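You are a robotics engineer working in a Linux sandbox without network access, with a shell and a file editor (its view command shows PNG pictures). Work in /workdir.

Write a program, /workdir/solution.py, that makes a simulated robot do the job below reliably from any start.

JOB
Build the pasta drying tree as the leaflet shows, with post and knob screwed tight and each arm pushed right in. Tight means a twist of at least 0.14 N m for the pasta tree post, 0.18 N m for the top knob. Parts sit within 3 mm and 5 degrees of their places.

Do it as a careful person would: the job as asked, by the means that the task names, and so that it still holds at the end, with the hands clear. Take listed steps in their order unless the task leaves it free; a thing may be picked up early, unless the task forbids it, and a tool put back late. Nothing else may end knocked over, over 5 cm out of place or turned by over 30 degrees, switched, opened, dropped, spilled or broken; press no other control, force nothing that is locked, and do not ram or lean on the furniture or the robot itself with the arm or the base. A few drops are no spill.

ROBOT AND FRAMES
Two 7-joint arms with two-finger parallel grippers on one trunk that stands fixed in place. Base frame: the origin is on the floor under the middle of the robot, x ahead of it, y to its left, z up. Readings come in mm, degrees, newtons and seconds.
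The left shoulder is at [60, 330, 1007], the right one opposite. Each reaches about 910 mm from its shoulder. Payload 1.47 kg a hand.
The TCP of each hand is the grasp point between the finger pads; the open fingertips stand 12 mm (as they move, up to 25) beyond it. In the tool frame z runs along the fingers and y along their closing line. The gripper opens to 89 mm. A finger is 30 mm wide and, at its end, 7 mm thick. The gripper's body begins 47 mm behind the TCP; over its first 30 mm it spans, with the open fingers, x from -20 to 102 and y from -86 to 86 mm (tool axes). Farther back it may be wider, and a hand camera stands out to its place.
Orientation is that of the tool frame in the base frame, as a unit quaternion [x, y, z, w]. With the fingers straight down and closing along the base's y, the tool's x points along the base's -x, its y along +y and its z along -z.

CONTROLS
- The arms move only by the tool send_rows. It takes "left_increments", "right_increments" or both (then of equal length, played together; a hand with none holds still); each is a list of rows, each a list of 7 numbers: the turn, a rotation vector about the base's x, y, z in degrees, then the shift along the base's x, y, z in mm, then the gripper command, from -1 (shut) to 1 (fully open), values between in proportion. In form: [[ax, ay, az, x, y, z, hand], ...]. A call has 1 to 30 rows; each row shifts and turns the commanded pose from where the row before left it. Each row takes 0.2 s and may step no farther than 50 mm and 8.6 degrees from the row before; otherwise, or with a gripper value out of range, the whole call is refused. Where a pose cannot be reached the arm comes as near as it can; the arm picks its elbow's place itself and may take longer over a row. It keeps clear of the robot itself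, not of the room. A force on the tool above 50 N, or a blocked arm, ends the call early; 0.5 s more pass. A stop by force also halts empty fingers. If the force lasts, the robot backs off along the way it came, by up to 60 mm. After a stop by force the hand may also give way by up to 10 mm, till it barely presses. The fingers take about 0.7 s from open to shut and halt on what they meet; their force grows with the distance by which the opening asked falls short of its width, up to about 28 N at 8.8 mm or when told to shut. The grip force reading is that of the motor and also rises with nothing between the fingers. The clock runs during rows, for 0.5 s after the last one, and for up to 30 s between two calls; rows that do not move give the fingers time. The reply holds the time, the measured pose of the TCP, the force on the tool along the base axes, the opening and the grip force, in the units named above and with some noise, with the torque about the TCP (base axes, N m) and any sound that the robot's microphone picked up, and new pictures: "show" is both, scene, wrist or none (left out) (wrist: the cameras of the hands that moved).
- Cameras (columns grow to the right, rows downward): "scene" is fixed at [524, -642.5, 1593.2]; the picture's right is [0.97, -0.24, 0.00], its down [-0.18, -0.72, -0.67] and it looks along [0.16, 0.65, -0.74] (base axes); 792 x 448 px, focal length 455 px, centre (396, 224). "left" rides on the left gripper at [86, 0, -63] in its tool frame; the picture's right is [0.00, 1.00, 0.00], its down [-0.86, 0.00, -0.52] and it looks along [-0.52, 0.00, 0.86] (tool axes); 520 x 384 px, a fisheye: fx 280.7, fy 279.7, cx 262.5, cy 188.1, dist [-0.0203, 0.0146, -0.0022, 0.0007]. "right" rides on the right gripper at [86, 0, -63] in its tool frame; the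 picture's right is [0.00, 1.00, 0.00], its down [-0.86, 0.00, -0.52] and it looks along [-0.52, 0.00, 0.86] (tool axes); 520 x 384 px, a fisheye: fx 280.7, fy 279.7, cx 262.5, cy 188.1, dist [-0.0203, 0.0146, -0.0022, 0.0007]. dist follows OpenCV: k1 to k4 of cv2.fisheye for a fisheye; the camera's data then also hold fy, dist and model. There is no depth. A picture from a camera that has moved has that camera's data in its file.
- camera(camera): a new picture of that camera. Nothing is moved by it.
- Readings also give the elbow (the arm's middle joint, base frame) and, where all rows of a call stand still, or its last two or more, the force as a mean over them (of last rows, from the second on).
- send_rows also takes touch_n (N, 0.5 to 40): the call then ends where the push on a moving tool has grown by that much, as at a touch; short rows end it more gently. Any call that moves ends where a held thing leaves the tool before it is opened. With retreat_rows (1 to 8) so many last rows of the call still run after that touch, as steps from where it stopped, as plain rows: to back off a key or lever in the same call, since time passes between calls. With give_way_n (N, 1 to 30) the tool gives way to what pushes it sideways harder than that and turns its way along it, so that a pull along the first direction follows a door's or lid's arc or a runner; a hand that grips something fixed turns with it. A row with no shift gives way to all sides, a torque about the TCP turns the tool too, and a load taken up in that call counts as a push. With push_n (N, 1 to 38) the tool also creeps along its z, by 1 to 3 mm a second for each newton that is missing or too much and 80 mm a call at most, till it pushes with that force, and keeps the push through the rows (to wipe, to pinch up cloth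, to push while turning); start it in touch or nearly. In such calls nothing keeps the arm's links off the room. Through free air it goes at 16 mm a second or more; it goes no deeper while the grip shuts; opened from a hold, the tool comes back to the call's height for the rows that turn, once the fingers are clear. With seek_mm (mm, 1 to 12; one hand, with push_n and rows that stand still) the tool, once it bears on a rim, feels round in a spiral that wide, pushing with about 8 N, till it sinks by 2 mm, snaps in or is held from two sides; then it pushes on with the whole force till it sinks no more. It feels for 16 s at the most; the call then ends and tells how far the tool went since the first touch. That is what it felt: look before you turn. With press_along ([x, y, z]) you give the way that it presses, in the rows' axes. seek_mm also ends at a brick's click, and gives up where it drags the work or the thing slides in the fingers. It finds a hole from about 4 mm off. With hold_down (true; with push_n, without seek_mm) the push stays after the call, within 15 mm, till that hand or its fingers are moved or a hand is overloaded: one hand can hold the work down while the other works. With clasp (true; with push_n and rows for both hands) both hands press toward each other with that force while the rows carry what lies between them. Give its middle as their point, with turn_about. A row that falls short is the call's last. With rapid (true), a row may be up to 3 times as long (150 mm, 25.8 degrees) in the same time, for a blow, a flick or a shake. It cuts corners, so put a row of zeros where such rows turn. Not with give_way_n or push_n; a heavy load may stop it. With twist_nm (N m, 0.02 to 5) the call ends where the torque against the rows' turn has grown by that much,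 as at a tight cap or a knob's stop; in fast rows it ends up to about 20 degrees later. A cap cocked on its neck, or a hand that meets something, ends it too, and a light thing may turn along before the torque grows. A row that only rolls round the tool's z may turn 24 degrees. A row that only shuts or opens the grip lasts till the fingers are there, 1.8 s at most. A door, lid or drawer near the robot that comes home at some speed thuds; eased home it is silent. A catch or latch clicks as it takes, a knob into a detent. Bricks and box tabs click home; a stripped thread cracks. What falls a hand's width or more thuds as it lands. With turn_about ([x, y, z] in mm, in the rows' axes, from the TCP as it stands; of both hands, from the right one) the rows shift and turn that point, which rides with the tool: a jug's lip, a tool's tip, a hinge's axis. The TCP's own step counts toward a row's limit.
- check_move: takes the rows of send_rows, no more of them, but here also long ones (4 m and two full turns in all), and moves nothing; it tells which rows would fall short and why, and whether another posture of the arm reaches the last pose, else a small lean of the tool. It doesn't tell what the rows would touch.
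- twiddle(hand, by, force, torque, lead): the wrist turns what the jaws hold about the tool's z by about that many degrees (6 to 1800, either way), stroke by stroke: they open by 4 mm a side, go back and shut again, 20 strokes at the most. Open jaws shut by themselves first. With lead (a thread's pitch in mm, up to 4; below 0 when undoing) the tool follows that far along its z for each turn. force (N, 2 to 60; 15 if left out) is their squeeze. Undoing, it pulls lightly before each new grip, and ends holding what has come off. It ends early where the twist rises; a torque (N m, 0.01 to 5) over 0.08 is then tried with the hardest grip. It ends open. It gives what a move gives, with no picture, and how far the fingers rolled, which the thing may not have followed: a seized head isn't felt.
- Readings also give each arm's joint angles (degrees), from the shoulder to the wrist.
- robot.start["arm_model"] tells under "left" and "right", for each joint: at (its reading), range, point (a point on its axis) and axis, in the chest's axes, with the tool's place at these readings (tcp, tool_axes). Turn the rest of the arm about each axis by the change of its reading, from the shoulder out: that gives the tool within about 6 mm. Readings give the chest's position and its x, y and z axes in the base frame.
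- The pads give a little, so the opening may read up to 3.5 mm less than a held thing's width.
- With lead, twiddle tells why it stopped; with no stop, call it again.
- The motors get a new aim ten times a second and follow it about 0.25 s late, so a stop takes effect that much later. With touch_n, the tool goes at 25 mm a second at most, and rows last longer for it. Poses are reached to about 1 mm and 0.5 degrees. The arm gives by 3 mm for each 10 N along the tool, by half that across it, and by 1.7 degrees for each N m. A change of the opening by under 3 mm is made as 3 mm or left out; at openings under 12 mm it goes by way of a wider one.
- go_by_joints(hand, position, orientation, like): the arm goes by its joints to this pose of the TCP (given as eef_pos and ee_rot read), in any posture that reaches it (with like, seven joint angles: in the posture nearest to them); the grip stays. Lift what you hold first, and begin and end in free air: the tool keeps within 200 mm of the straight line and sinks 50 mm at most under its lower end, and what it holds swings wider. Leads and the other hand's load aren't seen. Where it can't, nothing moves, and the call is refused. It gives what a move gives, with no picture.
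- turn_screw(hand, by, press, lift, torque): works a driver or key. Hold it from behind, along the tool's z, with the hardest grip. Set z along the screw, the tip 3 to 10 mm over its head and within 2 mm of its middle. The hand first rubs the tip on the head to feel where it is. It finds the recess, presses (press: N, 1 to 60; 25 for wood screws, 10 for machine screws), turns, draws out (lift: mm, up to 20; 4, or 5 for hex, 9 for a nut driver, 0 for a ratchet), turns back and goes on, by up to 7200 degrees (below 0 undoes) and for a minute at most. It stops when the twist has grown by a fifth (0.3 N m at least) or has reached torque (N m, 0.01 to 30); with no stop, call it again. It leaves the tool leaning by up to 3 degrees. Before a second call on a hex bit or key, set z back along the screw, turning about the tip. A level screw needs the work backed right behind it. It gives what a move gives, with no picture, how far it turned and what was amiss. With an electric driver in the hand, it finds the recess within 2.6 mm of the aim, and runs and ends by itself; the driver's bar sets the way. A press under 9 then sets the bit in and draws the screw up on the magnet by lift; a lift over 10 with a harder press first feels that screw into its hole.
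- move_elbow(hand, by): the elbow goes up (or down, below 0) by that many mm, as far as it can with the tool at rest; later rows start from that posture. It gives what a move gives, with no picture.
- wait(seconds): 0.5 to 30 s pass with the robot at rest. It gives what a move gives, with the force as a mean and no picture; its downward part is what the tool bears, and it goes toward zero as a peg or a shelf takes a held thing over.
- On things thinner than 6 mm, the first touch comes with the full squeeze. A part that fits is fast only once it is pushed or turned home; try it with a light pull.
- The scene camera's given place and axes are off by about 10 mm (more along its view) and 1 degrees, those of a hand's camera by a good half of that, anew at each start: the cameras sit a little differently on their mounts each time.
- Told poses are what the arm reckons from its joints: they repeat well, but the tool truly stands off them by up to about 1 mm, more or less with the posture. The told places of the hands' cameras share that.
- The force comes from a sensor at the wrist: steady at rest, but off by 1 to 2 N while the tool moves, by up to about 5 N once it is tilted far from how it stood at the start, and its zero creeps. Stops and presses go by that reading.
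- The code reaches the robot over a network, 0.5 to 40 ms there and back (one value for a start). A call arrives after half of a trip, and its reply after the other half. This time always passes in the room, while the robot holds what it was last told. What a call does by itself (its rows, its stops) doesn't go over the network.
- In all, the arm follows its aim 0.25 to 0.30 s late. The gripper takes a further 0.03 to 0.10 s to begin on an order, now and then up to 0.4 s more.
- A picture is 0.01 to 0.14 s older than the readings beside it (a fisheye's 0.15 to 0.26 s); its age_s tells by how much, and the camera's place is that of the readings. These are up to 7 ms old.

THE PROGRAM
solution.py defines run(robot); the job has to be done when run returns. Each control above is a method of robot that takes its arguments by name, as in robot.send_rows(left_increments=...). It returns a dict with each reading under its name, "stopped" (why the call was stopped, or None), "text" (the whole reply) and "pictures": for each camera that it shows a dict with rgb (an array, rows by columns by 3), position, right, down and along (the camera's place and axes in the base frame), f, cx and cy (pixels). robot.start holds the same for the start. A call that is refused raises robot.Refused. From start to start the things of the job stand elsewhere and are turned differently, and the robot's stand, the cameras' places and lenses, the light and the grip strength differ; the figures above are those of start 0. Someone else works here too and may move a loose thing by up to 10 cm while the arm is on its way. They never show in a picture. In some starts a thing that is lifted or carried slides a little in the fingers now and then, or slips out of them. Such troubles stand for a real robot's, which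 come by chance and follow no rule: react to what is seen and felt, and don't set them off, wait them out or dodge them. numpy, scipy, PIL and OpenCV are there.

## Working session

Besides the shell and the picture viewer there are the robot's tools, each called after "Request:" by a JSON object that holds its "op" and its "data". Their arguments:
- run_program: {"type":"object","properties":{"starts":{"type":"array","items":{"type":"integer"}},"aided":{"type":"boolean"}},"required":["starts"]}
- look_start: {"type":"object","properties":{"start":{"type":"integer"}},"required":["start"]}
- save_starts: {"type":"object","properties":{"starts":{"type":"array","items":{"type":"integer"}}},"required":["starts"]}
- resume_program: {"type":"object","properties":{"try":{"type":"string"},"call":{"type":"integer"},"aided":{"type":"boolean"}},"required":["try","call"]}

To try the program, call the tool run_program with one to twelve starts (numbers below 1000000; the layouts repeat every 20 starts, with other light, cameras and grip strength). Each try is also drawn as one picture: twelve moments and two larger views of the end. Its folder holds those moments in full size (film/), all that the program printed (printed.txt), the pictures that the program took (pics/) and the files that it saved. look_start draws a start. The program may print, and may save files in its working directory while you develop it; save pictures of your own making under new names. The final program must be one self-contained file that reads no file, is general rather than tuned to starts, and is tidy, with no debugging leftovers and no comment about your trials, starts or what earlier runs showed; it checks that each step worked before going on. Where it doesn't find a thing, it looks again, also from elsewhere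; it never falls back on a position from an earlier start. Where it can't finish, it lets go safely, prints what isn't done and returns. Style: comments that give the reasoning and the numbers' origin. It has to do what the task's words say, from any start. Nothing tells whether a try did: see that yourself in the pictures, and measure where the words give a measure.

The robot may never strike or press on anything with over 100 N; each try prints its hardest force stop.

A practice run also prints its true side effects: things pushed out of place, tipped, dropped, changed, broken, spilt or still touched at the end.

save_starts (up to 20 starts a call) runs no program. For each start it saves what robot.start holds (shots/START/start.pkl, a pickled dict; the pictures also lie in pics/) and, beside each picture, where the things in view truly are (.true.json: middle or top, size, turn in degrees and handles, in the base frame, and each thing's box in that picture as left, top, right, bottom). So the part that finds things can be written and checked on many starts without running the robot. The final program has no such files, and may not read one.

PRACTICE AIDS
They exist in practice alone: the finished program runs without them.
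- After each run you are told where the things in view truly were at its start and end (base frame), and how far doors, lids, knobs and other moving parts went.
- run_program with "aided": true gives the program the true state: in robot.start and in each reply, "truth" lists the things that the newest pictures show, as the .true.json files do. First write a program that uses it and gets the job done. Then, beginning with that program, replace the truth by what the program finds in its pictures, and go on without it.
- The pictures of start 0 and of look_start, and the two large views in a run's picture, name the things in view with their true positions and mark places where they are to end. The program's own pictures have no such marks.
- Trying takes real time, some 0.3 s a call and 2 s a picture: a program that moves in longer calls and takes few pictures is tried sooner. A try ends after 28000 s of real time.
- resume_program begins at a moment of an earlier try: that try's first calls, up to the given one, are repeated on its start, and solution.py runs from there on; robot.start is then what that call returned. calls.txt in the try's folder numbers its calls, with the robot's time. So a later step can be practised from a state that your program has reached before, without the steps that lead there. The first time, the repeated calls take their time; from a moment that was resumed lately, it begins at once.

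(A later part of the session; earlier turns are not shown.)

View /workdir/v/a.png

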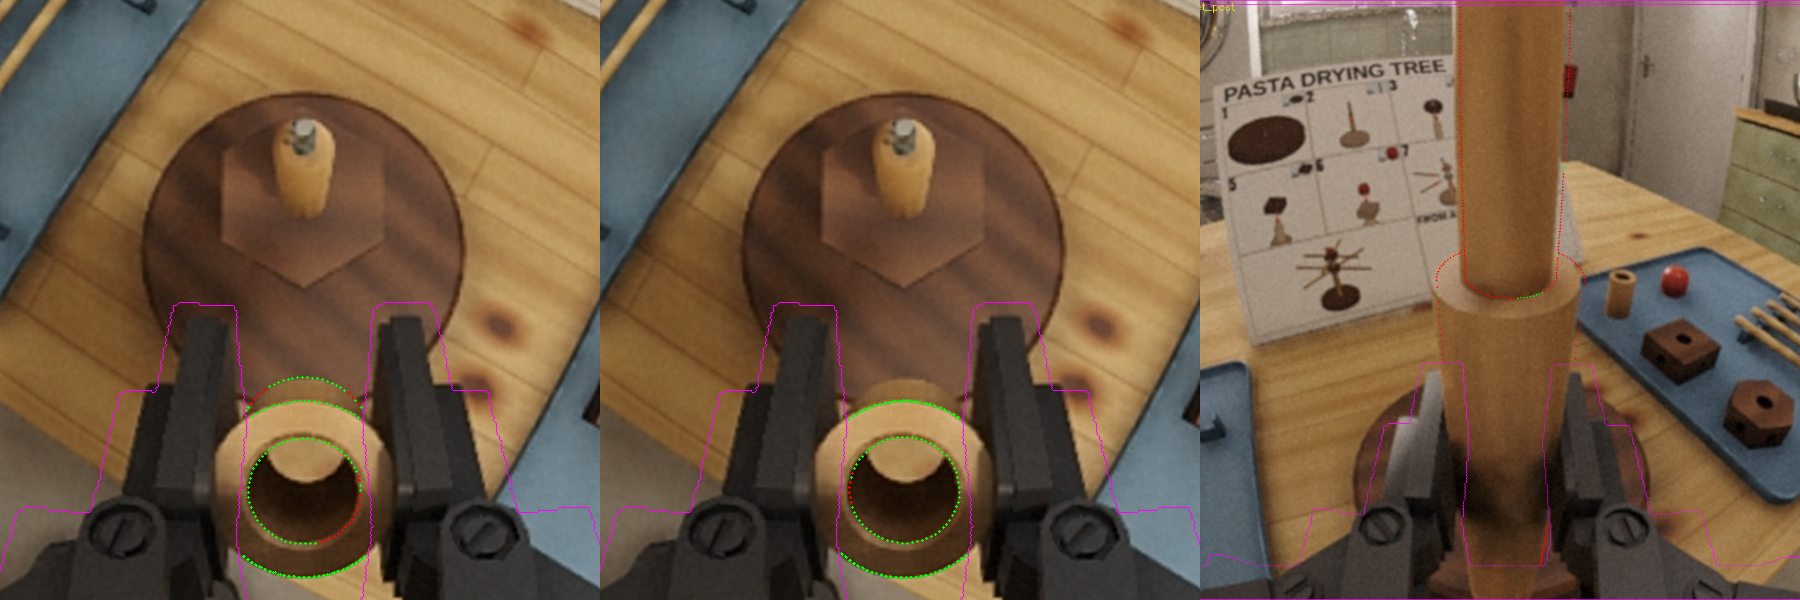

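View /workdir/runs/020_start2/film.png

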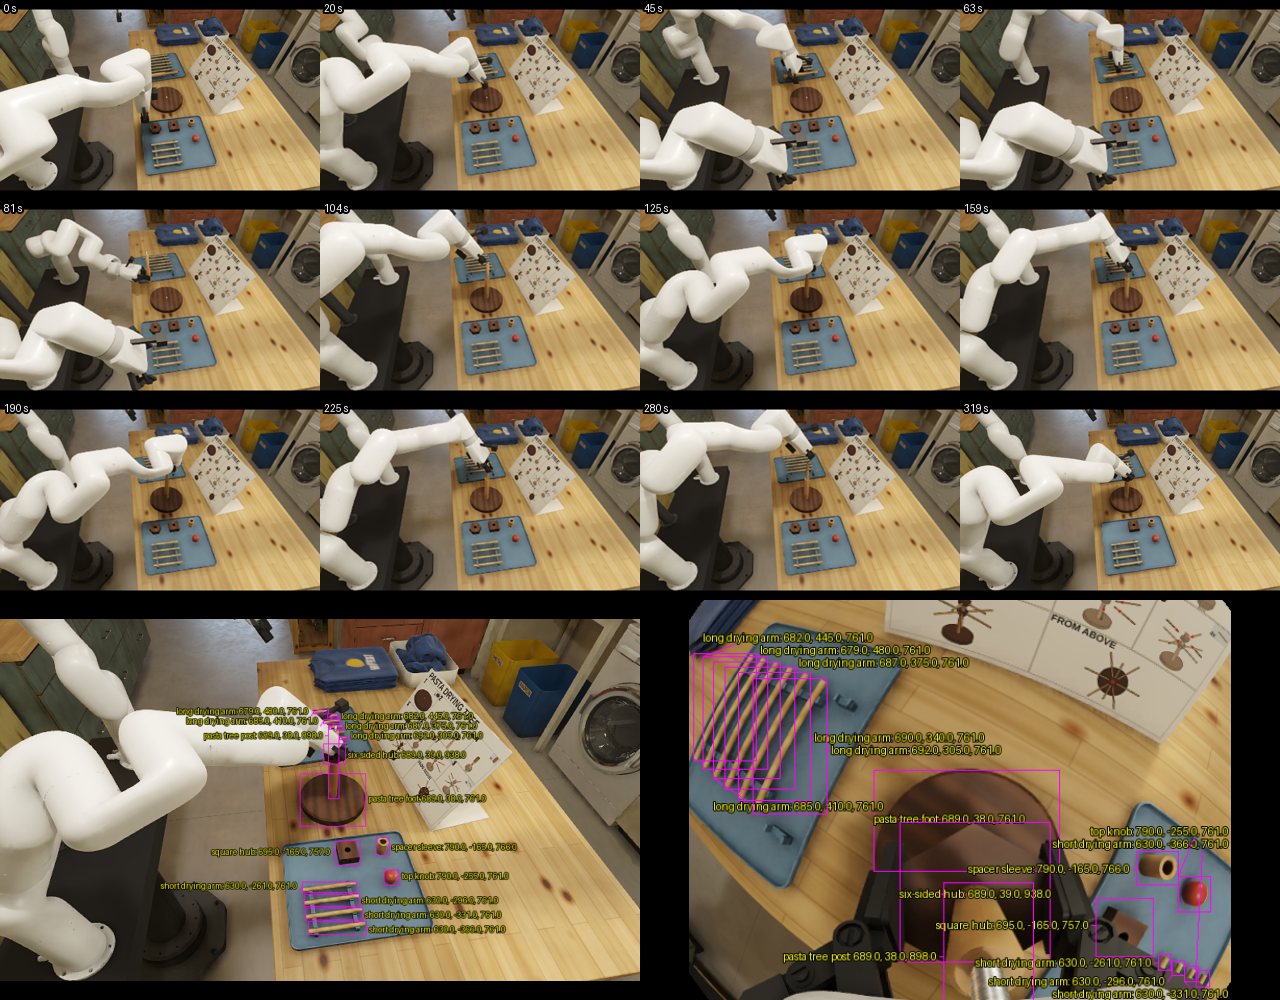

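```bash
cd /workdir; wc -l src/*.py dev/*; cat src/a_geo.py src/b_parts.py
```

```text
    96 src/a_geo.py
    92 src/b_parts.py
   339 src/c_view.py
   150 src/d_hand.py
    81 src/e_tree.py
   395 src/f_job.py
    42 dev/base0.py
    91 dev/base1.py
    72 dev/cal0.py
    33 dev/cal1.py
    50 dev/cal2.py
    15 dev/chg.py
    26 dev/col.py
    10 dev/crop.py
    51 dev/dims.py
    22 dev/e1.py
    17 dev/e10.py
    21 dev/e11.py
    28 dev/e12.py
    26 dev/e13.py
    34 dev/e14.py
    53 dev/e15.py
    59 dev/e16.py
    11 dev/e2.py
    18 dev/e3.py
    13 dev/e4.py
    21 dev/e5.py
    16 dev/e6.py
    18 dev/e7.py
    19 dev/e8.py
    12 dev/e9.py
    25 dev/kin.py
     1 dev/lg.sh
     5 dev/mk.sh
    11 dev/mont.py
     9 dev/mounts.pkl
    16 dev/r2.py
    26 dev/reach.py
    13 dev/res.py
     7 dev/show.py
     3 dev/st.sh
    29 dev/t1.py
    15 dev/t2.py
     3 dev/tl.sh
   123 dev/trace.py
    58 dev/vis0.py
    44 dev/vlib.py
    11 dev/x1.py
  2330 total
import cv2
import numpy as np
from scipy.spatial import ConvexHull
from scipy.spatial.transform import Rotation

UP = np.array([0.0, 0.0, 1.0])
LEFT, RIGHT = "left", "right"


# ---------------------------------------------------------------- geometry

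def vec(*values):
    return np.array(values, float)


def norm(v):
    return float(np.linalg.norm(v))


def unit(v):
    return np.asarray(v, float) / np.linalg.norm(v, axis=-1, keepdims=True)


def turn(axis, degrees):
    return Rotation.from_rotvec(np.asarray(axis, float) * degrees, degrees=True).as_matrix()


def turn_between(R_from, R_to):
    """Rotation vector (degrees, base axes) that takes one orientation to the other."""
    return Rotation.from_matrix(R_to @ R_from.T).as_rotvec(degrees=True)


def heading(azimuth):
    return vec(np.cos(np.radians(azimuth)), np.sin(np.radians(azimuth)), 0)


def azimuth_of(v):
    return float(np.degrees(np.arctan2(v[1], v[0])))


def wrap(angle, period=360.0):
    return (angle + period / 2) % period - period / 2


def at_height(p, z):
    return vec(p[0], p[1], z)


def lean(azimuth, tilt):
    """Tool orientation: fingers down, leaning `tilt` towards `azimuth`, closing level,
    with the camera on the upper, forward side."""
    return turn(UP, azimuth) @ turn([0, 1, 0], -tilt) @ np.diag([1.0, -1.0, -1.0])


class Pose:
    def __init__(self, p, R=np.eye(3)):
        self.p, self.R = np.array(p, float), np.array(R, float)

    def __call__(self, points):
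        return np.asarray(points, float) @ self.R.T + self.p

    def __mul__(self, other):
        return Pose(self(other.p), self.R @ other.R)

    def inverse(self):
        return Pose(-self.p @ self.R, self.R.T)

    def shifted(self, by):
        return Pose(self.p + by, self.R)

    def nudged(self, twist):
        """Shifted by twist[:3] (mm) and turned about its origin by twist[3:] (degrees)."""
        return Pose(self.p + twist[:3], turn(twist[3:], 1) @ self.R)

    def swung(self, centre, degrees):
        """Turned about the vertical line through `centre`."""
        R = turn(UP, degrees)
        return Pose(centre + R @ (self.p - centre), R @ self.R)

    @property
    def yaw(self):
        return azimuth_of(self.R[:, 0])

    @property
    def axis(self):
        return self.R[:, 2]


def standing(p, yaw=0.0):
    return Pose(p, turn(UP, yaw))


def lying(p, azimuth):
    """A part's pose with its axis level, pointing to `azimuth`."""
    return Pose(p, turn(UP, azimuth) @ turn([0, 1, 0], 90))


# ---------------------------------------------------------------- the parts
# Sizes (mm) were measured on the parts. A part is a few convex solids, each given by its corners,
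# about its own z axis, and marks: rims and creases with the normals of the faces they lie on.

def ring(radius, z, n=48, phase=0.0):
    a = np.radians(phase + np.arange(n) * 360 / n)
    return np.column_stack([radius * np.cos(a), radius * np.sin(a), np.full(n, float(z))])


def lathe(*profile, n=32):
    return np.vstack([ring(radius, z, n) for radius, z in profile])


def box(xs, ys, zs):
    return np.array([(x, y, z) for x in xs for y in ys for z in zs], float)


def rim(points, *normals):
    return np.vstack([points, points[:1]]), np.array(normals)


class Part:
    def __init__(self, name, colour, width, solids, marks=(), sides=0):
        self.name, self.colour, self.width = name, colour, width
        self.solids, self.marks, self.sides = solids, list(marks), sides
        self.faces = [np.unique(ConvexHull(s).equations.round(4), axis=0) for s in solids]
        heights = np.vstack(solids)[:, 2]
        self.low, self.high = heights.min(), heights.max()
        self.length = self.high - self.low

    def hides(self, eye, points, grown):
        """Which points lie in or behind the part, grown by that much (all in its own frame)."""
        hidden = np.zeros(len(points), bool)
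        for faces in self.faces:
            start = faces[:, :3] @ eye + faces[:, 3] - grown
            end = points @ faces[:, :3].T + faces[:, 3] - grown
            share = start / (start - end + 1e-12)
            enters = np.where(start > 0, np.where(end < 0, share, 2), 0).max(1)
            leaves = np.where((start < 0) & (end > 0), share, 1).min(1)
            hidden |= enters < leaves
        return hidden


def hub(name, sides, width):
    """A prism 26 high with a bore of 17 and a hole of 10.5 in each side; x goes through a hole."""
    radius = width / 2 / np.cos(np.pi / sides)
    top, bottom = (ring(radius, z, sides, -180 / sides) for z in (13, -13))
    marks = [rim(ring(8.5, 13), UP), rim(ring(8.5, -13), -UP)]
    for i in range(sides):
        face, before = heading(i * 360 / sides), heading((i - 1) * 360 / sides)
        marks += [rim(lying(face * width / 2, i * 360 / sides)(ring(5.25, 0, 24)), face),
                  (top[[i, (i + 1) % sides]], np.array([face, UP])),
                  (np.array([top[i], bottom[i]]), np.array([face, before]))]
    return Part(name, "dark", width, [np.vstack([top, bottom])], marks, sides)


def arm(name, length):
    return Part(name, "pale", 10, [lathe((5.05, -length / 2), (5.05, length / 2), n=24)])


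FOOT = Part("foot", "dark", 200, [lathe((100, 3), (100, 23), (95, 28), n=96)])
POST = Part("post", "pale", 26,
            [lathe((13.1, -130), (13.1, 20)), lathe((8.05, 20), (8.05, 112), (5.7, 115))])
HEX = hub("six-sided hub", 6, 56)
SQUARE = hub("square hub", 4, 54)
SPACER = Part("spacer", "pale", 27, [lathe((14.1, -22.3), (14.1, 22.3))],
              [rim(ring(r, 22.3 * end), UP * end) for r in (8.4, 14.1) for end in (1, -1)])
KNOB = Part("knob", "red", 33, [lathe((14.3, -17), (15.9, -12), (16.8, -6), (17.3, 0), (17, 6),
                                      (14.5, 11), (9.4, 14.5), (4, 17))])
LONG = arm("long arm", 190)
SHORT = arm("short arm", 135)

TABLE_Z, TRAY_Z = 740.0, 744.0
# Heights of the parts' origins in the finished tree: the foot is 28 thick, the post's shoulder
# is 150 above it, and the hubs (26), the spacer (45) and the knob (34) are stacked on that.
TREE_Z = {FOOT: TABLE_Z, POST: 898.0, HEX: 931.0, SPACER: 966.5, SQUARE: 1002.0, KNOB: 1032.0}


def finger_tip(gap):
    """How far the fingertips stand beyond the TCP: they swing on links 57 long."""
    return np.sqrt(57 ** 2 - (gap / 2 - 8) ** 2) - 32


def gripper_boxes(gap):
    """Pad, knuckle and links of the finger on the +y side, as (xs, ys, zs) in the tool frame."""
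    y, z = gap / 2, finger_tip(gap)
    return [((-15, 15), (y, y + 8), (z - 52, z)),
            ((-11, 11), (y, y + 15), (z - 60, z - 18)),
            ((-19, 19), (0.7 * y, y + 22), (z - 85, z - 48)),
            ((-12, 12), (y, y + 45), (z - 90, z - 60))]
```

```bash
cd /workdir; cat src/c_view.py
```

```text
# ---------------------------------------------------------------- pictures

class View:
    """One picture of a hand camera, with the tool's pose and the fingers' gap at the time."""

    def __init__(self, picture, tool, gap, mount, tint):
        axes = np.column_stack([picture[key] for key in ("right", "down", "along")])
        self.told = Pose(picture["position"], Rotation.from_matrix(axes).as_matrix())
        self.focal = vec(picture["f"], picture["fy"])
        self.centre = vec(picture["cx"], picture["cy"])
        self.dist = np.array(picture["dist"])
        self.picture, self.rgb, self.tool, self.gap = picture, picture["rgb"], tool, gap
        self.remount(mount)

        r, g, b = cv2.split(cv2.GaussianBlur(self.rgb.astype(np.float32), (0, 0), 0.7))
        # Colour counts more than brightness in an edge, so shadows' borders are weak.
        self.tones = cv2.merge([r - b, r - g, 0.2 * (r + g + b)])
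        # Log ratios don't change with the light's strength. Warmth: trays -0.2, fingers 0.1,
        # woods over 0.4. Redness over that of the table (`tint`): dark wood 0.24, knob over 0.5.
        red, yellow = np.log((r + 8) / (g + 8)), np.log((g + 8) / (b + 8))
        self.warm = np.clip((red + yellow - 0.15) / 0.2, 0, 1)
        self.redness = red - 0.65 * yellow
        dark = np.clip((self.redness - tint - 0.08) / 0.1, 0, 1)
        bright = np.clip((self.redness - tint - 0.36) / 0.14, 0, 1)
        self.colours = {"pale": self.warm * (1 - dark), "dark": self.warm * (dark - bright),
                        "red": bright}

        # What the fingers, the lens's rim and the palm (at the bottom) hide. Before the mount
        # is known the fingers may stand 25 pixels off.
        mask = self.cover([tool(box(*b) * [1, side, 1]) for b in gripper_boxes(gap)
                           for side in (1, -1)], 3 if mount.any() else 25)
        rows, columns = np.indices(mask.shape)
        mask[np.hypot(columns - self.centre[0], rows - self.centre[1]) > 285] = 1
        mask[:3] = mask[-22:] = mask[:, :3] = mask[:, -3:] = 1
        self.blind = np.float32(mask)

    def remount(self, mount):
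        """`mount` corrects the camera's told place: shift (mm) and turn (degrees), own axes."""
        self.eye = self.told * Pose(mount[:3], turn(mount[3:], 1))

    def project(self, points):
        q = (points - self.eye.p) @ self.eye.R
        r = np.hypot(q[..., 0], q[..., 1]) + 1e-9
        angle = np.arctan2(r, q[..., 2])
        scale = angle * (1 + np.polyval([*self.dist[::-1], 0], angle ** 2)) / r
        return q[..., :2] * scale[..., None] * self.focal + self.centre

    @staticmethod
    def sample(image, pixels, outside=0.0):
        grid = np.float32(pixels).reshape(-1, pixels.shape[-2], 2)
        values = cv2.remap(image, grid, None, cv2.INTER_LINEAR, borderValue=outside)
        return values.reshape(pixels.shape[:-1] + image.shape[2:])

    def sees(self, points, others=()):
        """Which points are in the picture and behind neither the hand nor `others`."""
        seen = self.sample(self.blind, self.project(points), 1.0) < 0.1
        for part, pose in others:
            back = pose.inverse()
            seen &= ~part.hides(back(self.eye.p), back(points), 1.0)
        return seen

    def spread(self, line, step):
        """Points about `step` pixels apart along a polyline, with its direction there."""
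        lengths = np.linalg.norm(np.diff(self.project(line), axis=0), axis=1) + 1e-9
        ends = np.cumsum(lengths)
        at = np.arange(min(step, ends[-1]) / 2, ends[-1], step)
        i = np.searchsorted(ends, at)
        side = line[i + 1] - line[i]
        return line[i + 1] - side * ((ends[i] - at) / lengths[i])[:, None], unit(side)

    def silhouette(self, corners, step):
        """The outline of a convex solid: the hull of its corners as seen from the camera."""
        rays = unit(corners - self.eye.p)
        ahead = unit(rays.mean(0))
        across = unit(np.cross(self.eye.R[:, 1], ahead))
        flat = rays @ np.column_stack([across, np.cross(ahead, across)])
        flat *= 1000 / np.maximum(rays @ ahead, 0.02)[:, None]
        hull = cv2.convexHull(np.float32(flat), returnPoints=False)[:, 0]
        return self.spread(corners[np.append(hull, hull[0])], step)

    def cover(self, solids, margin=0):
        """The mask of the pixels that these solids fill."""
        mask = np.zeros(self.rgb.shape[:2], np.uint8)
        for corners in solids:
            outline = self.project(self.silhouette(corners, 3)[0])
            cv2.fillPoly(mask, [np.int32(np.round(outline))], 1)
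        return cv2.dilate(mask, np.ones((2 * margin + 1,) * 2, np.uint8))

    def contour(self, part, pose, others=(), step=2.0):
        """Points of the part's outline and marks that can be seen, with their directions."""
        pieces = [self.silhouette(pose(solid), step) for solid in part.solids]
        for line, normals in part.marks:
            line = pose(line)
            if np.all(normals @ pose.R.T @ unit(self.eye.p - line.mean(0)) > 0.25):
                pieces.append(self.spread(line, step))
        points, ways = (np.vstack(arrays) for arrays in zip(*pieces))
        seen = self.sees(points, others)
        if len(part.solids) > 1:
            back = pose.inverse()
            seen &= ~part.hides(back(self.eye.p), back(points), -0.3)
        return points[seen], ways[seen]

    def edges(self, points, ways, reach):
        """The strongest edge near each point, across its line: pixel, normal and strength."""
        pixels = self.project(points)
        normals = unit(self.project(points + 0.1 * ways) - pixels + 1e-12)[:, ::-1] * [1, -1]
        steps = np.arange(-reach - 1.5, reach + 1.6, 0.5)
        profile = self.sample(self.tones, pixels[:, None] + steps[:, None] * normals[:, None])
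        slope = np.linalg.norm(profile[:, 3:] - profile[:, :-3], axis=2)
        steps = steps[:-3] + 0.75
        peaks = slope[:, 1:-1] * (slope[:, 1:-1] >= slope[:, :-2]) * (slope[:, 1:-1] > slope[:, 2:])
        k = np.argmax(peaks / (1 + (steps[1:-1] / reach) ** 2), axis=1)
        n = np.arange(len(points))
        a, b, c = slope[n, k], slope[n, k + 1], slope[n, k + 2]
        offset = steps[k + 1] + 0.25 * np.clip((a - c) / np.minimum(a - 2 * b + c, -1e-6), -1, 1)
        return pixels + offset[:, None] * normals, normals, peaks[n, k]


# ---------------------------------------------------------------- fitting shapes to edges

def shifts(size, *ways):
    return [np.r_[size * np.asarray(way, float), 0, 0, 0] for way in ways]


def turns(size, *axes):
    return [np.r_[0, 0, 0, size * np.asarray(axis, float)] for axis in axes]


# Twists (shift, turn) that a fit may use; their size is about what the start may be off by.
SLIDE, RISE, SPIN = shifts(5, [1, 0, 0], [0, 1, 0]), shifts(3, UP), turns(5, UP)
WEAK_EDGE = 6.0     # the grain of the picture makes slopes of up to about 5


def robust_step(residuals, count, strength, reach):
    """One linearised least-squares step that discounts weak edges and far ones."""
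    r = residuals(np.zeros(count))
    J = np.column_stack([(residuals(e * 0.01) - r) / 0.01 for e in np.eye(count)])
    x = np.zeros(count)
    for _ in range(10):
        w = np.clip(strength / 20, 0, 1) / (1 + ((r + J @ x) / (0.45 * reach)) ** 2) ** 2
        x = -np.linalg.solve(J.T @ (J * w[:, None]) + 0.5 * np.eye(count), J.T @ (w * r))
    return x


def narrowing(reach):
    return [r for r in (16, 11, 7, 5, 3) if r <= reach] + [2, 2]


def agreement(view, part, pose, others=()):
    """The share of the visible contour that has an edge. The part's two ends and two flanks
    count alike, else any long strip would pass for an arm."""
    points, ways = view.contour(part, pose, others)
    if len(points) < 20:
        return 0.0
    pixels, normals, strength = view.edges(points, ways, 2)
    at = view.project(points)
    good = (np.linalg.norm(pixels - at, axis=1) < 1.0) & (strength > WEAK_EDGE)
    if abs(pose.axis[2]) > 0.7:
        return float(good.mean())
    local = pose.inverse()(points)
    flank = np.abs(ways @ pose.axis) > 0.7
    side = np.where(flank, (points - pose.p) @ np.cross(pose.axis, view.eye.p - pose.p), local[:, 2])
    groups = [good[(flank == f) & ((side > 0) == s)] for f in (0, 1) for s in (0, 1)]
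    shares = [g.mean() for g in groups if len(g) >= 3]
    return float(0.7 * np.mean(shares) + 0.3 * min(shares))


def fit(views, part, pose, freedom, reach=7, others=()):
    """Moves the part by the `freedom` twists till its contour lies on the pictures' edges.
    Returns the pose and its agreement with the last picture."""
    freedom = np.array(freedom)
    for r in narrowing(reach):
        matches = []
        for view in views:
            points, ways = view.contour(part, pose, others)
            if len(points) < 20:
                return pose, 0.0
            matches.append((view, pose.inverse()(points), *view.edges(points, ways, r)))

        def residuals(x):
            moved = pose.nudged(x @ freedom)
            return np.concatenate([np.sum((view.project(moved(local)) - pixels) * normals, 1)
                                   for view, local, pixels, normals, _ in matches])

        strength = np.concatenate([m[-1] for m in matches])
        pose = pose.nudged(robust_step(residuals, len(freedom), strength, r) @ freedom)
    return pose, agreement(views[-1], part, pose, others)


def colour_share(view, part, pose, others=()):
    """How much of the part's place has the part's colour; 0 if little of it is in view."""
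    solids = [pose(solid) for solid in part.solids]
    outline = np.vstack([view.silhouette(solid, 3)[0] for solid in solids])
    covered = view.cover([p(s) for other, p in others for s in other.solids])
    place = (view.cover(solids) > covered) & (view.blind < 0.5)
    if view.sees(outline, others).mean() < 0.3 or not place.any():
        return 0.0
    return float(view.colours[part.colour][place].mean())


def calibrate(views, foot):
    """The camera's mount from pictures of the foot taken with open fingers. The fingers tie
    the camera to the tool, the foot seen from several sides settles how it is turned.
    Returns the mount, the foot's pose and the worst agreement of a picture."""
    first = views[0]
    # The fingers are dark and stay put: the pictures' brightest pixels show them alone.
    fingers = View(dict(first.picture, rgb=np.max([v.rgb for v in views], axis=0)),
                   first.tool, first.gap, np.zeros(6), 0)
    y = first.gap / 2
    pads = [box((-14.75, 14.75), (s * (y + 0.45), s * (y + 8.1)), (-40, 11)) for s in (1, -1)]
    sizes = vec(6, 6, 6, 0.6, 0.6, 0.6, 8, 8)
    state = np.zeros(8)

    def apply(x):
        for view in views + [fingers]:
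            view.remount(x[:6])
        return vec(x[6], x[7], 0)

    for round_, reach in enumerate((16, 11, 7, 3, 7, 5, 3, 2, 2)):
        shift = apply(state)
        matches = []
        for view in views:
            points, ways = view.contour(FOOT, foot.shifted(shift))
            keep = points[:, 2] > (TABLE_Z + 5 if reach < 5 else 0)     # the base lies in shadow
            if keep.any():
                matches.append((view, points[keep] - shift, 1,
                                *view.edges(points[keep], ways[keep], reach)))
        for pad in pads if round_ > 3 else ():
            points, ways = fingers.silhouette(fingers.tool(pad), 1.0)
            local = fingers.tool.inverse()(points)
            # Only near its tip is the pad free of the knuckle; its corners are rounded.
            keep = ((local[:, 2] > np.where(local[:, 0] > 0, 2, -25))
                    & (np.linalg.norm(local[:, None] - pad, axis=2).min(1) > 1.5))
            matches.append((fingers, points[keep], 0,
                            *fingers.edges(points[keep], ways[keep], reach)))

        def residuals(x):
            moved = apply(state + x * sizes)
            return np.concatenate([np.sum((view.project(points + k * moved) - pixels) * normals, 1)
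                                   for view, points, k, pixels, normals, _ in matches])

        state += sizes * robust_step(residuals, 8, np.concatenate([m[-1] for m in matches]), reach)
    foot = foot.shifted(apply(state))
    return state[:6], foot, min(agreement(view, FOOT, foot) for view in views)


# ---------------------------------------------------------------- finding loose parts

def resting_poses(part):
    """The ways a part may rest, each as poses at the origin, one for each yaw to try."""
    def upright(step, period):
        return [standing([0, 0, TRAY_Z - part.low], a) for a in np.arange(0, period, step)]

    def on_side(step, period, z):
        return [lying([0, 0, z], a) for a in np.arange(0, period, step)]

    if part is FOOT:
        return [[standing([0, 0, TABLE_Z])]]
    if part is POST:            # the racks hold its axis 22 above the tray, an arm's 17
        return [on_side(3, 360, TRAY_Z + 22)]
    if part in (LONG, SHORT):
        return [on_side(3, 180, TRAY_Z + 17)]
    if part.sides:
        return [upright(10, 360 / part.sides)]
    return [upright(1, 1), on_side(20, 180 if part is SPACER else 360, TRAY_Z + part.width / 2)]


def footprint_kernel(part, pose, cell):
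    """Weights that give the colour within the part's footprint less that in a band round it."""
    half = int(np.abs(pose(np.vstack(part.solids))[:, :2]).max() / cell) + 5
    fine = np.zeros((4 * (2 * half + 1),) * 2, np.uint8)
    for solid in part.solids:
        corners = np.int32(np.round((pose(solid)[:, :2] / cell + half) * 4 + 1.5))
        cv2.fillConvexPoly(fine, cv2.convexHull(corners), 1)
    away = cv2.distanceTransform(1 - fine, cv2.DIST_L2, 3) * cell / 4
    inside, band = (cv2.resize(np.float32(m), None, fx=0.25, fy=0.25, interpolation=cv2.INTER_AREA)
                    for m in (fine, (away > 2) & (away < 8)))
    return inside / inside.sum() - band / band.sum()


def guesses(view, part, poses, count, others, cell=2.0):
    """The `count` places where the picture, seen from above, best shows the part's footprint."""
    xs, ys = np.arange(440, 1000, cell), view.eye.p[1] + np.arange(-420, 420, cell)
    level = poses[0](vec(0, 0, part.high if part.colour == "dark" else 0))[2]
    pixels = view.project(np.stack([*np.meshgrid(xs, ys), np.full((len(ys), len(xs)), level)], -1))
    hidden = np.maximum(view.blind, view.cover([p(s) for o, p in others for s in o.solids]))
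    plan = view.sample((view.colours[part.colour] - 0.3) * (1 - hidden), pixels)
    best, which = np.full(plan.shape, -1, np.float32), np.zeros(plan.shape, int)
    for i, pose in enumerate(poses):
        score = cv2.filter2D(plan, -1, footprint_kernel(part, pose, cell))
        which[score > best] = i
        best = np.maximum(best, score)
    found = []
    while len(found) < count and best.max() > 0.25:
        row, column = np.unravel_index(np.argmax(best), best.shape)
        pose = poses[which[row, column]].shifted(vec(xs[column], ys[row], 0))
        found.append(pose)
        for solid in part.solids:
            corners = cv2.convexHull(np.int32((pose(solid)[:, :2] - [xs[0], ys[0]]) / cell))
            cv2.fillConvexPoly(best, corners, -1)
            cv2.polylines(best, [corners], True, -1, 5)
    return found


def between_ends(view, part, pose):
    """Slides a long part along its axis to where most of it has its colour."""
    line = pose(np.outer(np.arange(part.low - 30, part.high + 30), UP))
    colour = view.sample((view.colours[part.colour] - 0.5) * (1 - view.blind), view.project(line))
    sums = np.convolve(colour, np.ones(int(part.length)), "valid")
    offsets = np.arange(len(sums)) - 30
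    return pose.shifted(pose.axis * offsets[np.argmax(sums - 0.02 * np.abs(offsets))])


def refit(view, part, pose, others=()):
    """Fits a resting part near `pose`. Returns the pose and a score, 0 if it isn't there."""
    freedom = SLIDE + (SPIN if part.sides or pose.axis[2] < 0.9 else [])
    pose, score = fit([view], part, pose, freedom, 7, others)
    if part.length > 100 and score < 0.9:
        again = fit([view], part, between_ends(view, part, pose), freedom, 5, others)
        pose, score = max((pose, score), again, key=lambda f: f[1])
    return pose, score if score > 0.62 and colour_share(view, part, pose, others) > 0.5 else 0.0


def find(view, part, count=1, others=()):
    """Up to `count` such parts in the picture, the clearest first."""
    fits = [refit(view, part, guess, others) for poses in resting_poses(part)
            for guess in guesses(view, part, poses, count + 2, others)]
    found = []
    for pose, score in sorted(fits, key=lambda f: -f[1]):
        if score and all(norm(pose.p - other.p) > 0.8 * part.width for other in found):
            found.append(pose)
    return found[:count]


def table_tint(view):
    """The redness of the table, which is most of what is warm in an overview."""
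    return float(np.median(view.redness[(view.warm > 0.9) & (view.blind < 0.5)]))
```

```bash
cd /workdir; cat src/d_hand.py src/e_tree.py
```

```text
# ---------------------------------------------------------------- a hand

class Setback(Exception):
    """A step didn't work out this time."""


WIDE = 88.8     # the fingers' full opening


def facing(tool):
    """The azimuth that a tool pose made by lean() looks towards."""
    return azimuth_of(tool.R[:, 1]) + 90


def hand_boxes(gap):
    """Both fingers, the palm with the camera, and the wrist, as boxes in the tool frame."""
    fingers = gripper_boxes(gap)
    mirrored = [(xs, (-ys[1], -ys[0]), zs) for xs, ys, zs in fingers]
    return fingers + mirrored + [((-20, 102), (-45, 45), (-77, -47)),
                                 ((-45, 110), (-50, 50), (-130, -77)),
                                 ((-50, 50), (-50, 50), (-300, -130))]


def clearance(tool, gap, points):
    """How far the nearest of the points is from the hand."""
    if not len(points):
        return np.inf
    boxes = np.array(hand_boxes(gap), float)
    local = tool.inverse()(points)[:, None]
    outside = np.maximum(np.maximum(boxes[..., 0] - local, local - boxes[..., 1]), 0)
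    return float(np.linalg.norm(outside, axis=2).min())


class Hand:
    def __init__(self, robot, side, readings):
        self.robot, self.side, self.readings = robot, side, readings
        self.sign = 1 if side == LEFT else -1
        self.shoulder = vec(60, 330 * self.sign, 1007)
        self.opening = WIDE
        self.mount, self.tint = np.zeros(6), 0.0
        self.part, self.hold = None, None       # what it holds, and that in the tool frame

    def reading(self, name):
        return np.array(self.readings[f"{self.side}_{name}"], float)

    @property
    def pose(self):
        return Pose(self.reading("eef_pos"), Rotation.from_quat(self.reading("ee_rot")).as_matrix())

    @property
    def gap(self):
        return float(self.reading("finger_gap"))

    @property
    def load(self):
        """What the hand holds, as a list of (part, pose)."""
        return [(self.part, self.pose * self.hold)] if self.part else []

    def bearing(self, point):
        return azimuth_of(point - self.shoulder)

    def reaches(self, tool):
        """From the arm's model: the wrist lies 247 behind the TCP and 76 off the tool's line,
        and gets 649 from the shoulder. 630 keeps the elbow bent."""
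        q = tool.inverse()(self.shoulder) + vec(0, 0, 247)
        return np.hypot(np.hypot(q[0], q[1]) - 76, q[2]) < 630

    def within_reach(self, tool):
        """The pose, drawn level towards the shoulder as far as that takes."""
        way = -heading(self.bearing(tool.p))
        return tool.shifted(way * next((d for d in range(0, 300, 5)
                                        if self.reaches(tool.shifted(way * d))), 0))

    def rows(self, start, goal, step, turn_step=8.0):
        twist = np.r_[turn_between(start.R, goal.R), goal.p - start.p]
        count = int(max(1, np.ceil(norm(twist[:3]) / turn_step), np.ceil(norm(twist[3:]) / step)))
        return [twist / count] * count

    def send(self, rows, **options):
        """Plays rows of (turn, shift) with the present opening. Tells whether they were stopped."""
        grip = min(self.opening / (WIDE / 2) - 1, 1.0)
        rows = [[*map(float, row), float(grip)] for row in rows]
        for i in range(0, len(rows), 30):
            reply = self.robot.send_rows(**{self.side + "_increments": rows[i:i + 30]}, **options)
            self.readings.update(reply)
            if reply["stopped"]:
                break
        if self.part and self.gap < self.part.width / 3:
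            name, self.part = self.part.name, None
            raise Setback(f"the {name} slipped out of the fingers")
        return bool(reply["stopped"])

    def move(self, *goals, step=40.0, exact=False):
        """Goes through free air by way of the goals. The arm sags by 1 to 3 mm, differently
        from place to place, so an exact move ends with corrections."""
        path = [self.pose, *goals]
        rows = [row for a, b in zip(path, path[1:]) for row in self.rows(a, b, step)]
        for _ in range(3 if exact else 1):
            if self.send(rows + [np.zeros(6)] * exact):
                raise Setback(f"the {self.side} hand met something on its way")
            rows = self.rows(self.pose, goals[-1], step)
            if norm(rows[0][3:]) < 0.6 and norm(rows[0][:3]) < 0.35:
                break
        if norm(self.pose.p - goals[-1].p) > 15:
            raise Setback(f"the {self.side} hand fell short of its aim")

    def shift(self, by, step=20.0):
        self.move(self.pose.shifted(by), step=step)

    def feel(self, by, force, step=5.0):
        """Shifts till it touches something with that force. Tells whether it did."""
        return self.send(self.rows(self.pose, self.pose.shifted(by), step), touch_n=force)

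    def swing(self, centre, degrees, step=8.0, **options):
        """Turns about the vertical line through `centre`. Tells whether it was stopped."""
        count = int(np.ceil(abs(degrees) / step))
        for done in range(0, count, 30):
            offset = at_height(centre - self.pose.p, 0)
            rows = [vec(0, 0, degrees / count, 0, 0, 0)] * min(30, count - done)
            if self.send(rows, turn_about=offset.tolist(), **options):
                return True
        return False

    def open(self, width):
        self.part, self.opening = None, width
        self.send([np.zeros(6)])

    def shut_on(self, width):
        """Shuts the fingers. Tells whether they met something that wide (the pads give 3.5)."""
        self.open(0)
        return -4.5 < self.gap - width < 3

    def look(self):
        """A picture may be 0.26 s older than its readings, so the hand has to be at rest."""
        for _ in range(4):
            before = self.pose
            self.send([np.zeros(6)])
            if norm(self.pose.p - before.p) < 0.6:
                break
        picture = self.robot.camera(camera=self.side)["pictures"][self.side]
        return View(picture, self.pose, self.gap, self.mount, self.tint)

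    def take_posture(self, goal):
        """Goes to the goal by the joints, ending with the elbow up and the wrist untwisted."""
        self.readings.update(self.robot.go_by_joints(
            hand=self.side, position=goal.p.tolist(),
            orientation=Rotation.from_matrix(goal.R).as_quat().tolist(),
            like=[10 - 10 * self.sign, 0, 0, 110, 0, 70, 0]))


# ---------------------------------------------------------------- the tree so far

SEAT = 10.5     # an arm that is right in ends this far from the tree's axis


def surface(things):
    """Points on the (part, pose) pairs, close enough together to check a hand's clearance."""
    points = [np.empty((0, 3))]
    for part, pose in things:
        for solid in part.solids:
            low, high = solid[:, 2].min(), solid[:, 2].max()
            if part.sides:
                base = solid[:part.sides]
                solid = np.vstack(np.linspace(base, np.roll(base, 1, axis=0), 8, endpoint=False))
            else:
                radius = np.linalg.norm(solid[:, :2], axis=1).max()
                solid = ring(radius, 0, int(8 + radius))
            heights = np.linspace(low, high, int((high - low) / 8) + 2)
            points += [pose(solid * [1, 1, 0] + z * UP) for z in heights]
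    return np.vstack(points)


class Tree:
    """What has been built, in a frame under the foot's middle that turns with the hubs."""

    def __init__(self, foot):
        self.frame = foot
        self.stack = {FOOT: standing([0, 0, 0])}
        self.arms = {HEX: {}, SQUARE: {}}       # for each hub, its arms by the number of the hole

    def point(self, z):
        return at_height(self.frame.p, z)

    def pose_of(self, part):
        return self.frame * self.stack[part]

    def add(self, part, yaw=0.0, above=0.0):
        self.stack[part] = self.frame.inverse() * standing(self.point(TREE_Z[part] + above), yaw)

    def hole_azimuth(self, hub, hole):
        """The way in which an arm is pushed into that hole."""
        return self.pose_of(hub).yaw + hole * 360 / hub.sides

    def arm_pose(self, hub, hole, part, tip=SEAT):
        """An arm in line with the hole, its tip that far from the axis."""
        azimuth = self.hole_azimuth(hub, hole)
        centre = self.pose_of(hub).p - heading(azimuth) * (tip + part.length / 2)
        return lying(centre, azimuth)

    def arm_things(self):
        return [(part, self.arm_pose(hub, hole, part))
                for hub, arms in self.arms.items() for hole, part in arms.items()]

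    def things(self):
        return [(part, self.pose_of(part)) for part in self.stack] + self.arm_things()

    def shape(self, parts):
        """These parts of the stack as one."""
        places = [(part, self.stack[part]) for part in parts]
        return Part("tree", "dark", 200, [pose(s) for part, pose in places for s in part.solids],
                    [(pose(line), normals @ pose.R.T)
                     for part, pose in places for line, normals in part.marks])

    def locate(self, view, others=(), spin=False, reach=11):
        """Brings the frame up to date from a picture; its turn only with `spin`, which needs
        a good view of a hub. Tells whether the tree was seen there."""
        freedom = SLIDE + (SPIN if spin and HEX in self.stack else [])
        frame, score = fit([view], self.shape(self.stack), self.frame, freedom, reach,
                           self.arm_things() + list(others))
        if score > 0.5:
            self.frame = frame
        return score > 0.5

    def measure(self, view, part, freedom):
        """Fits one part of the stack by itself. Returns its pose and its agreement."""
        pose = self.pose_of(part)
        others = [(other, place) for other, place in self.things() if other is not part]
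        pose, score = fit([view], part, pose, freedom, 7, others)
        return pose, score * (colour_share(view, part, pose, others) > 0.5)
```

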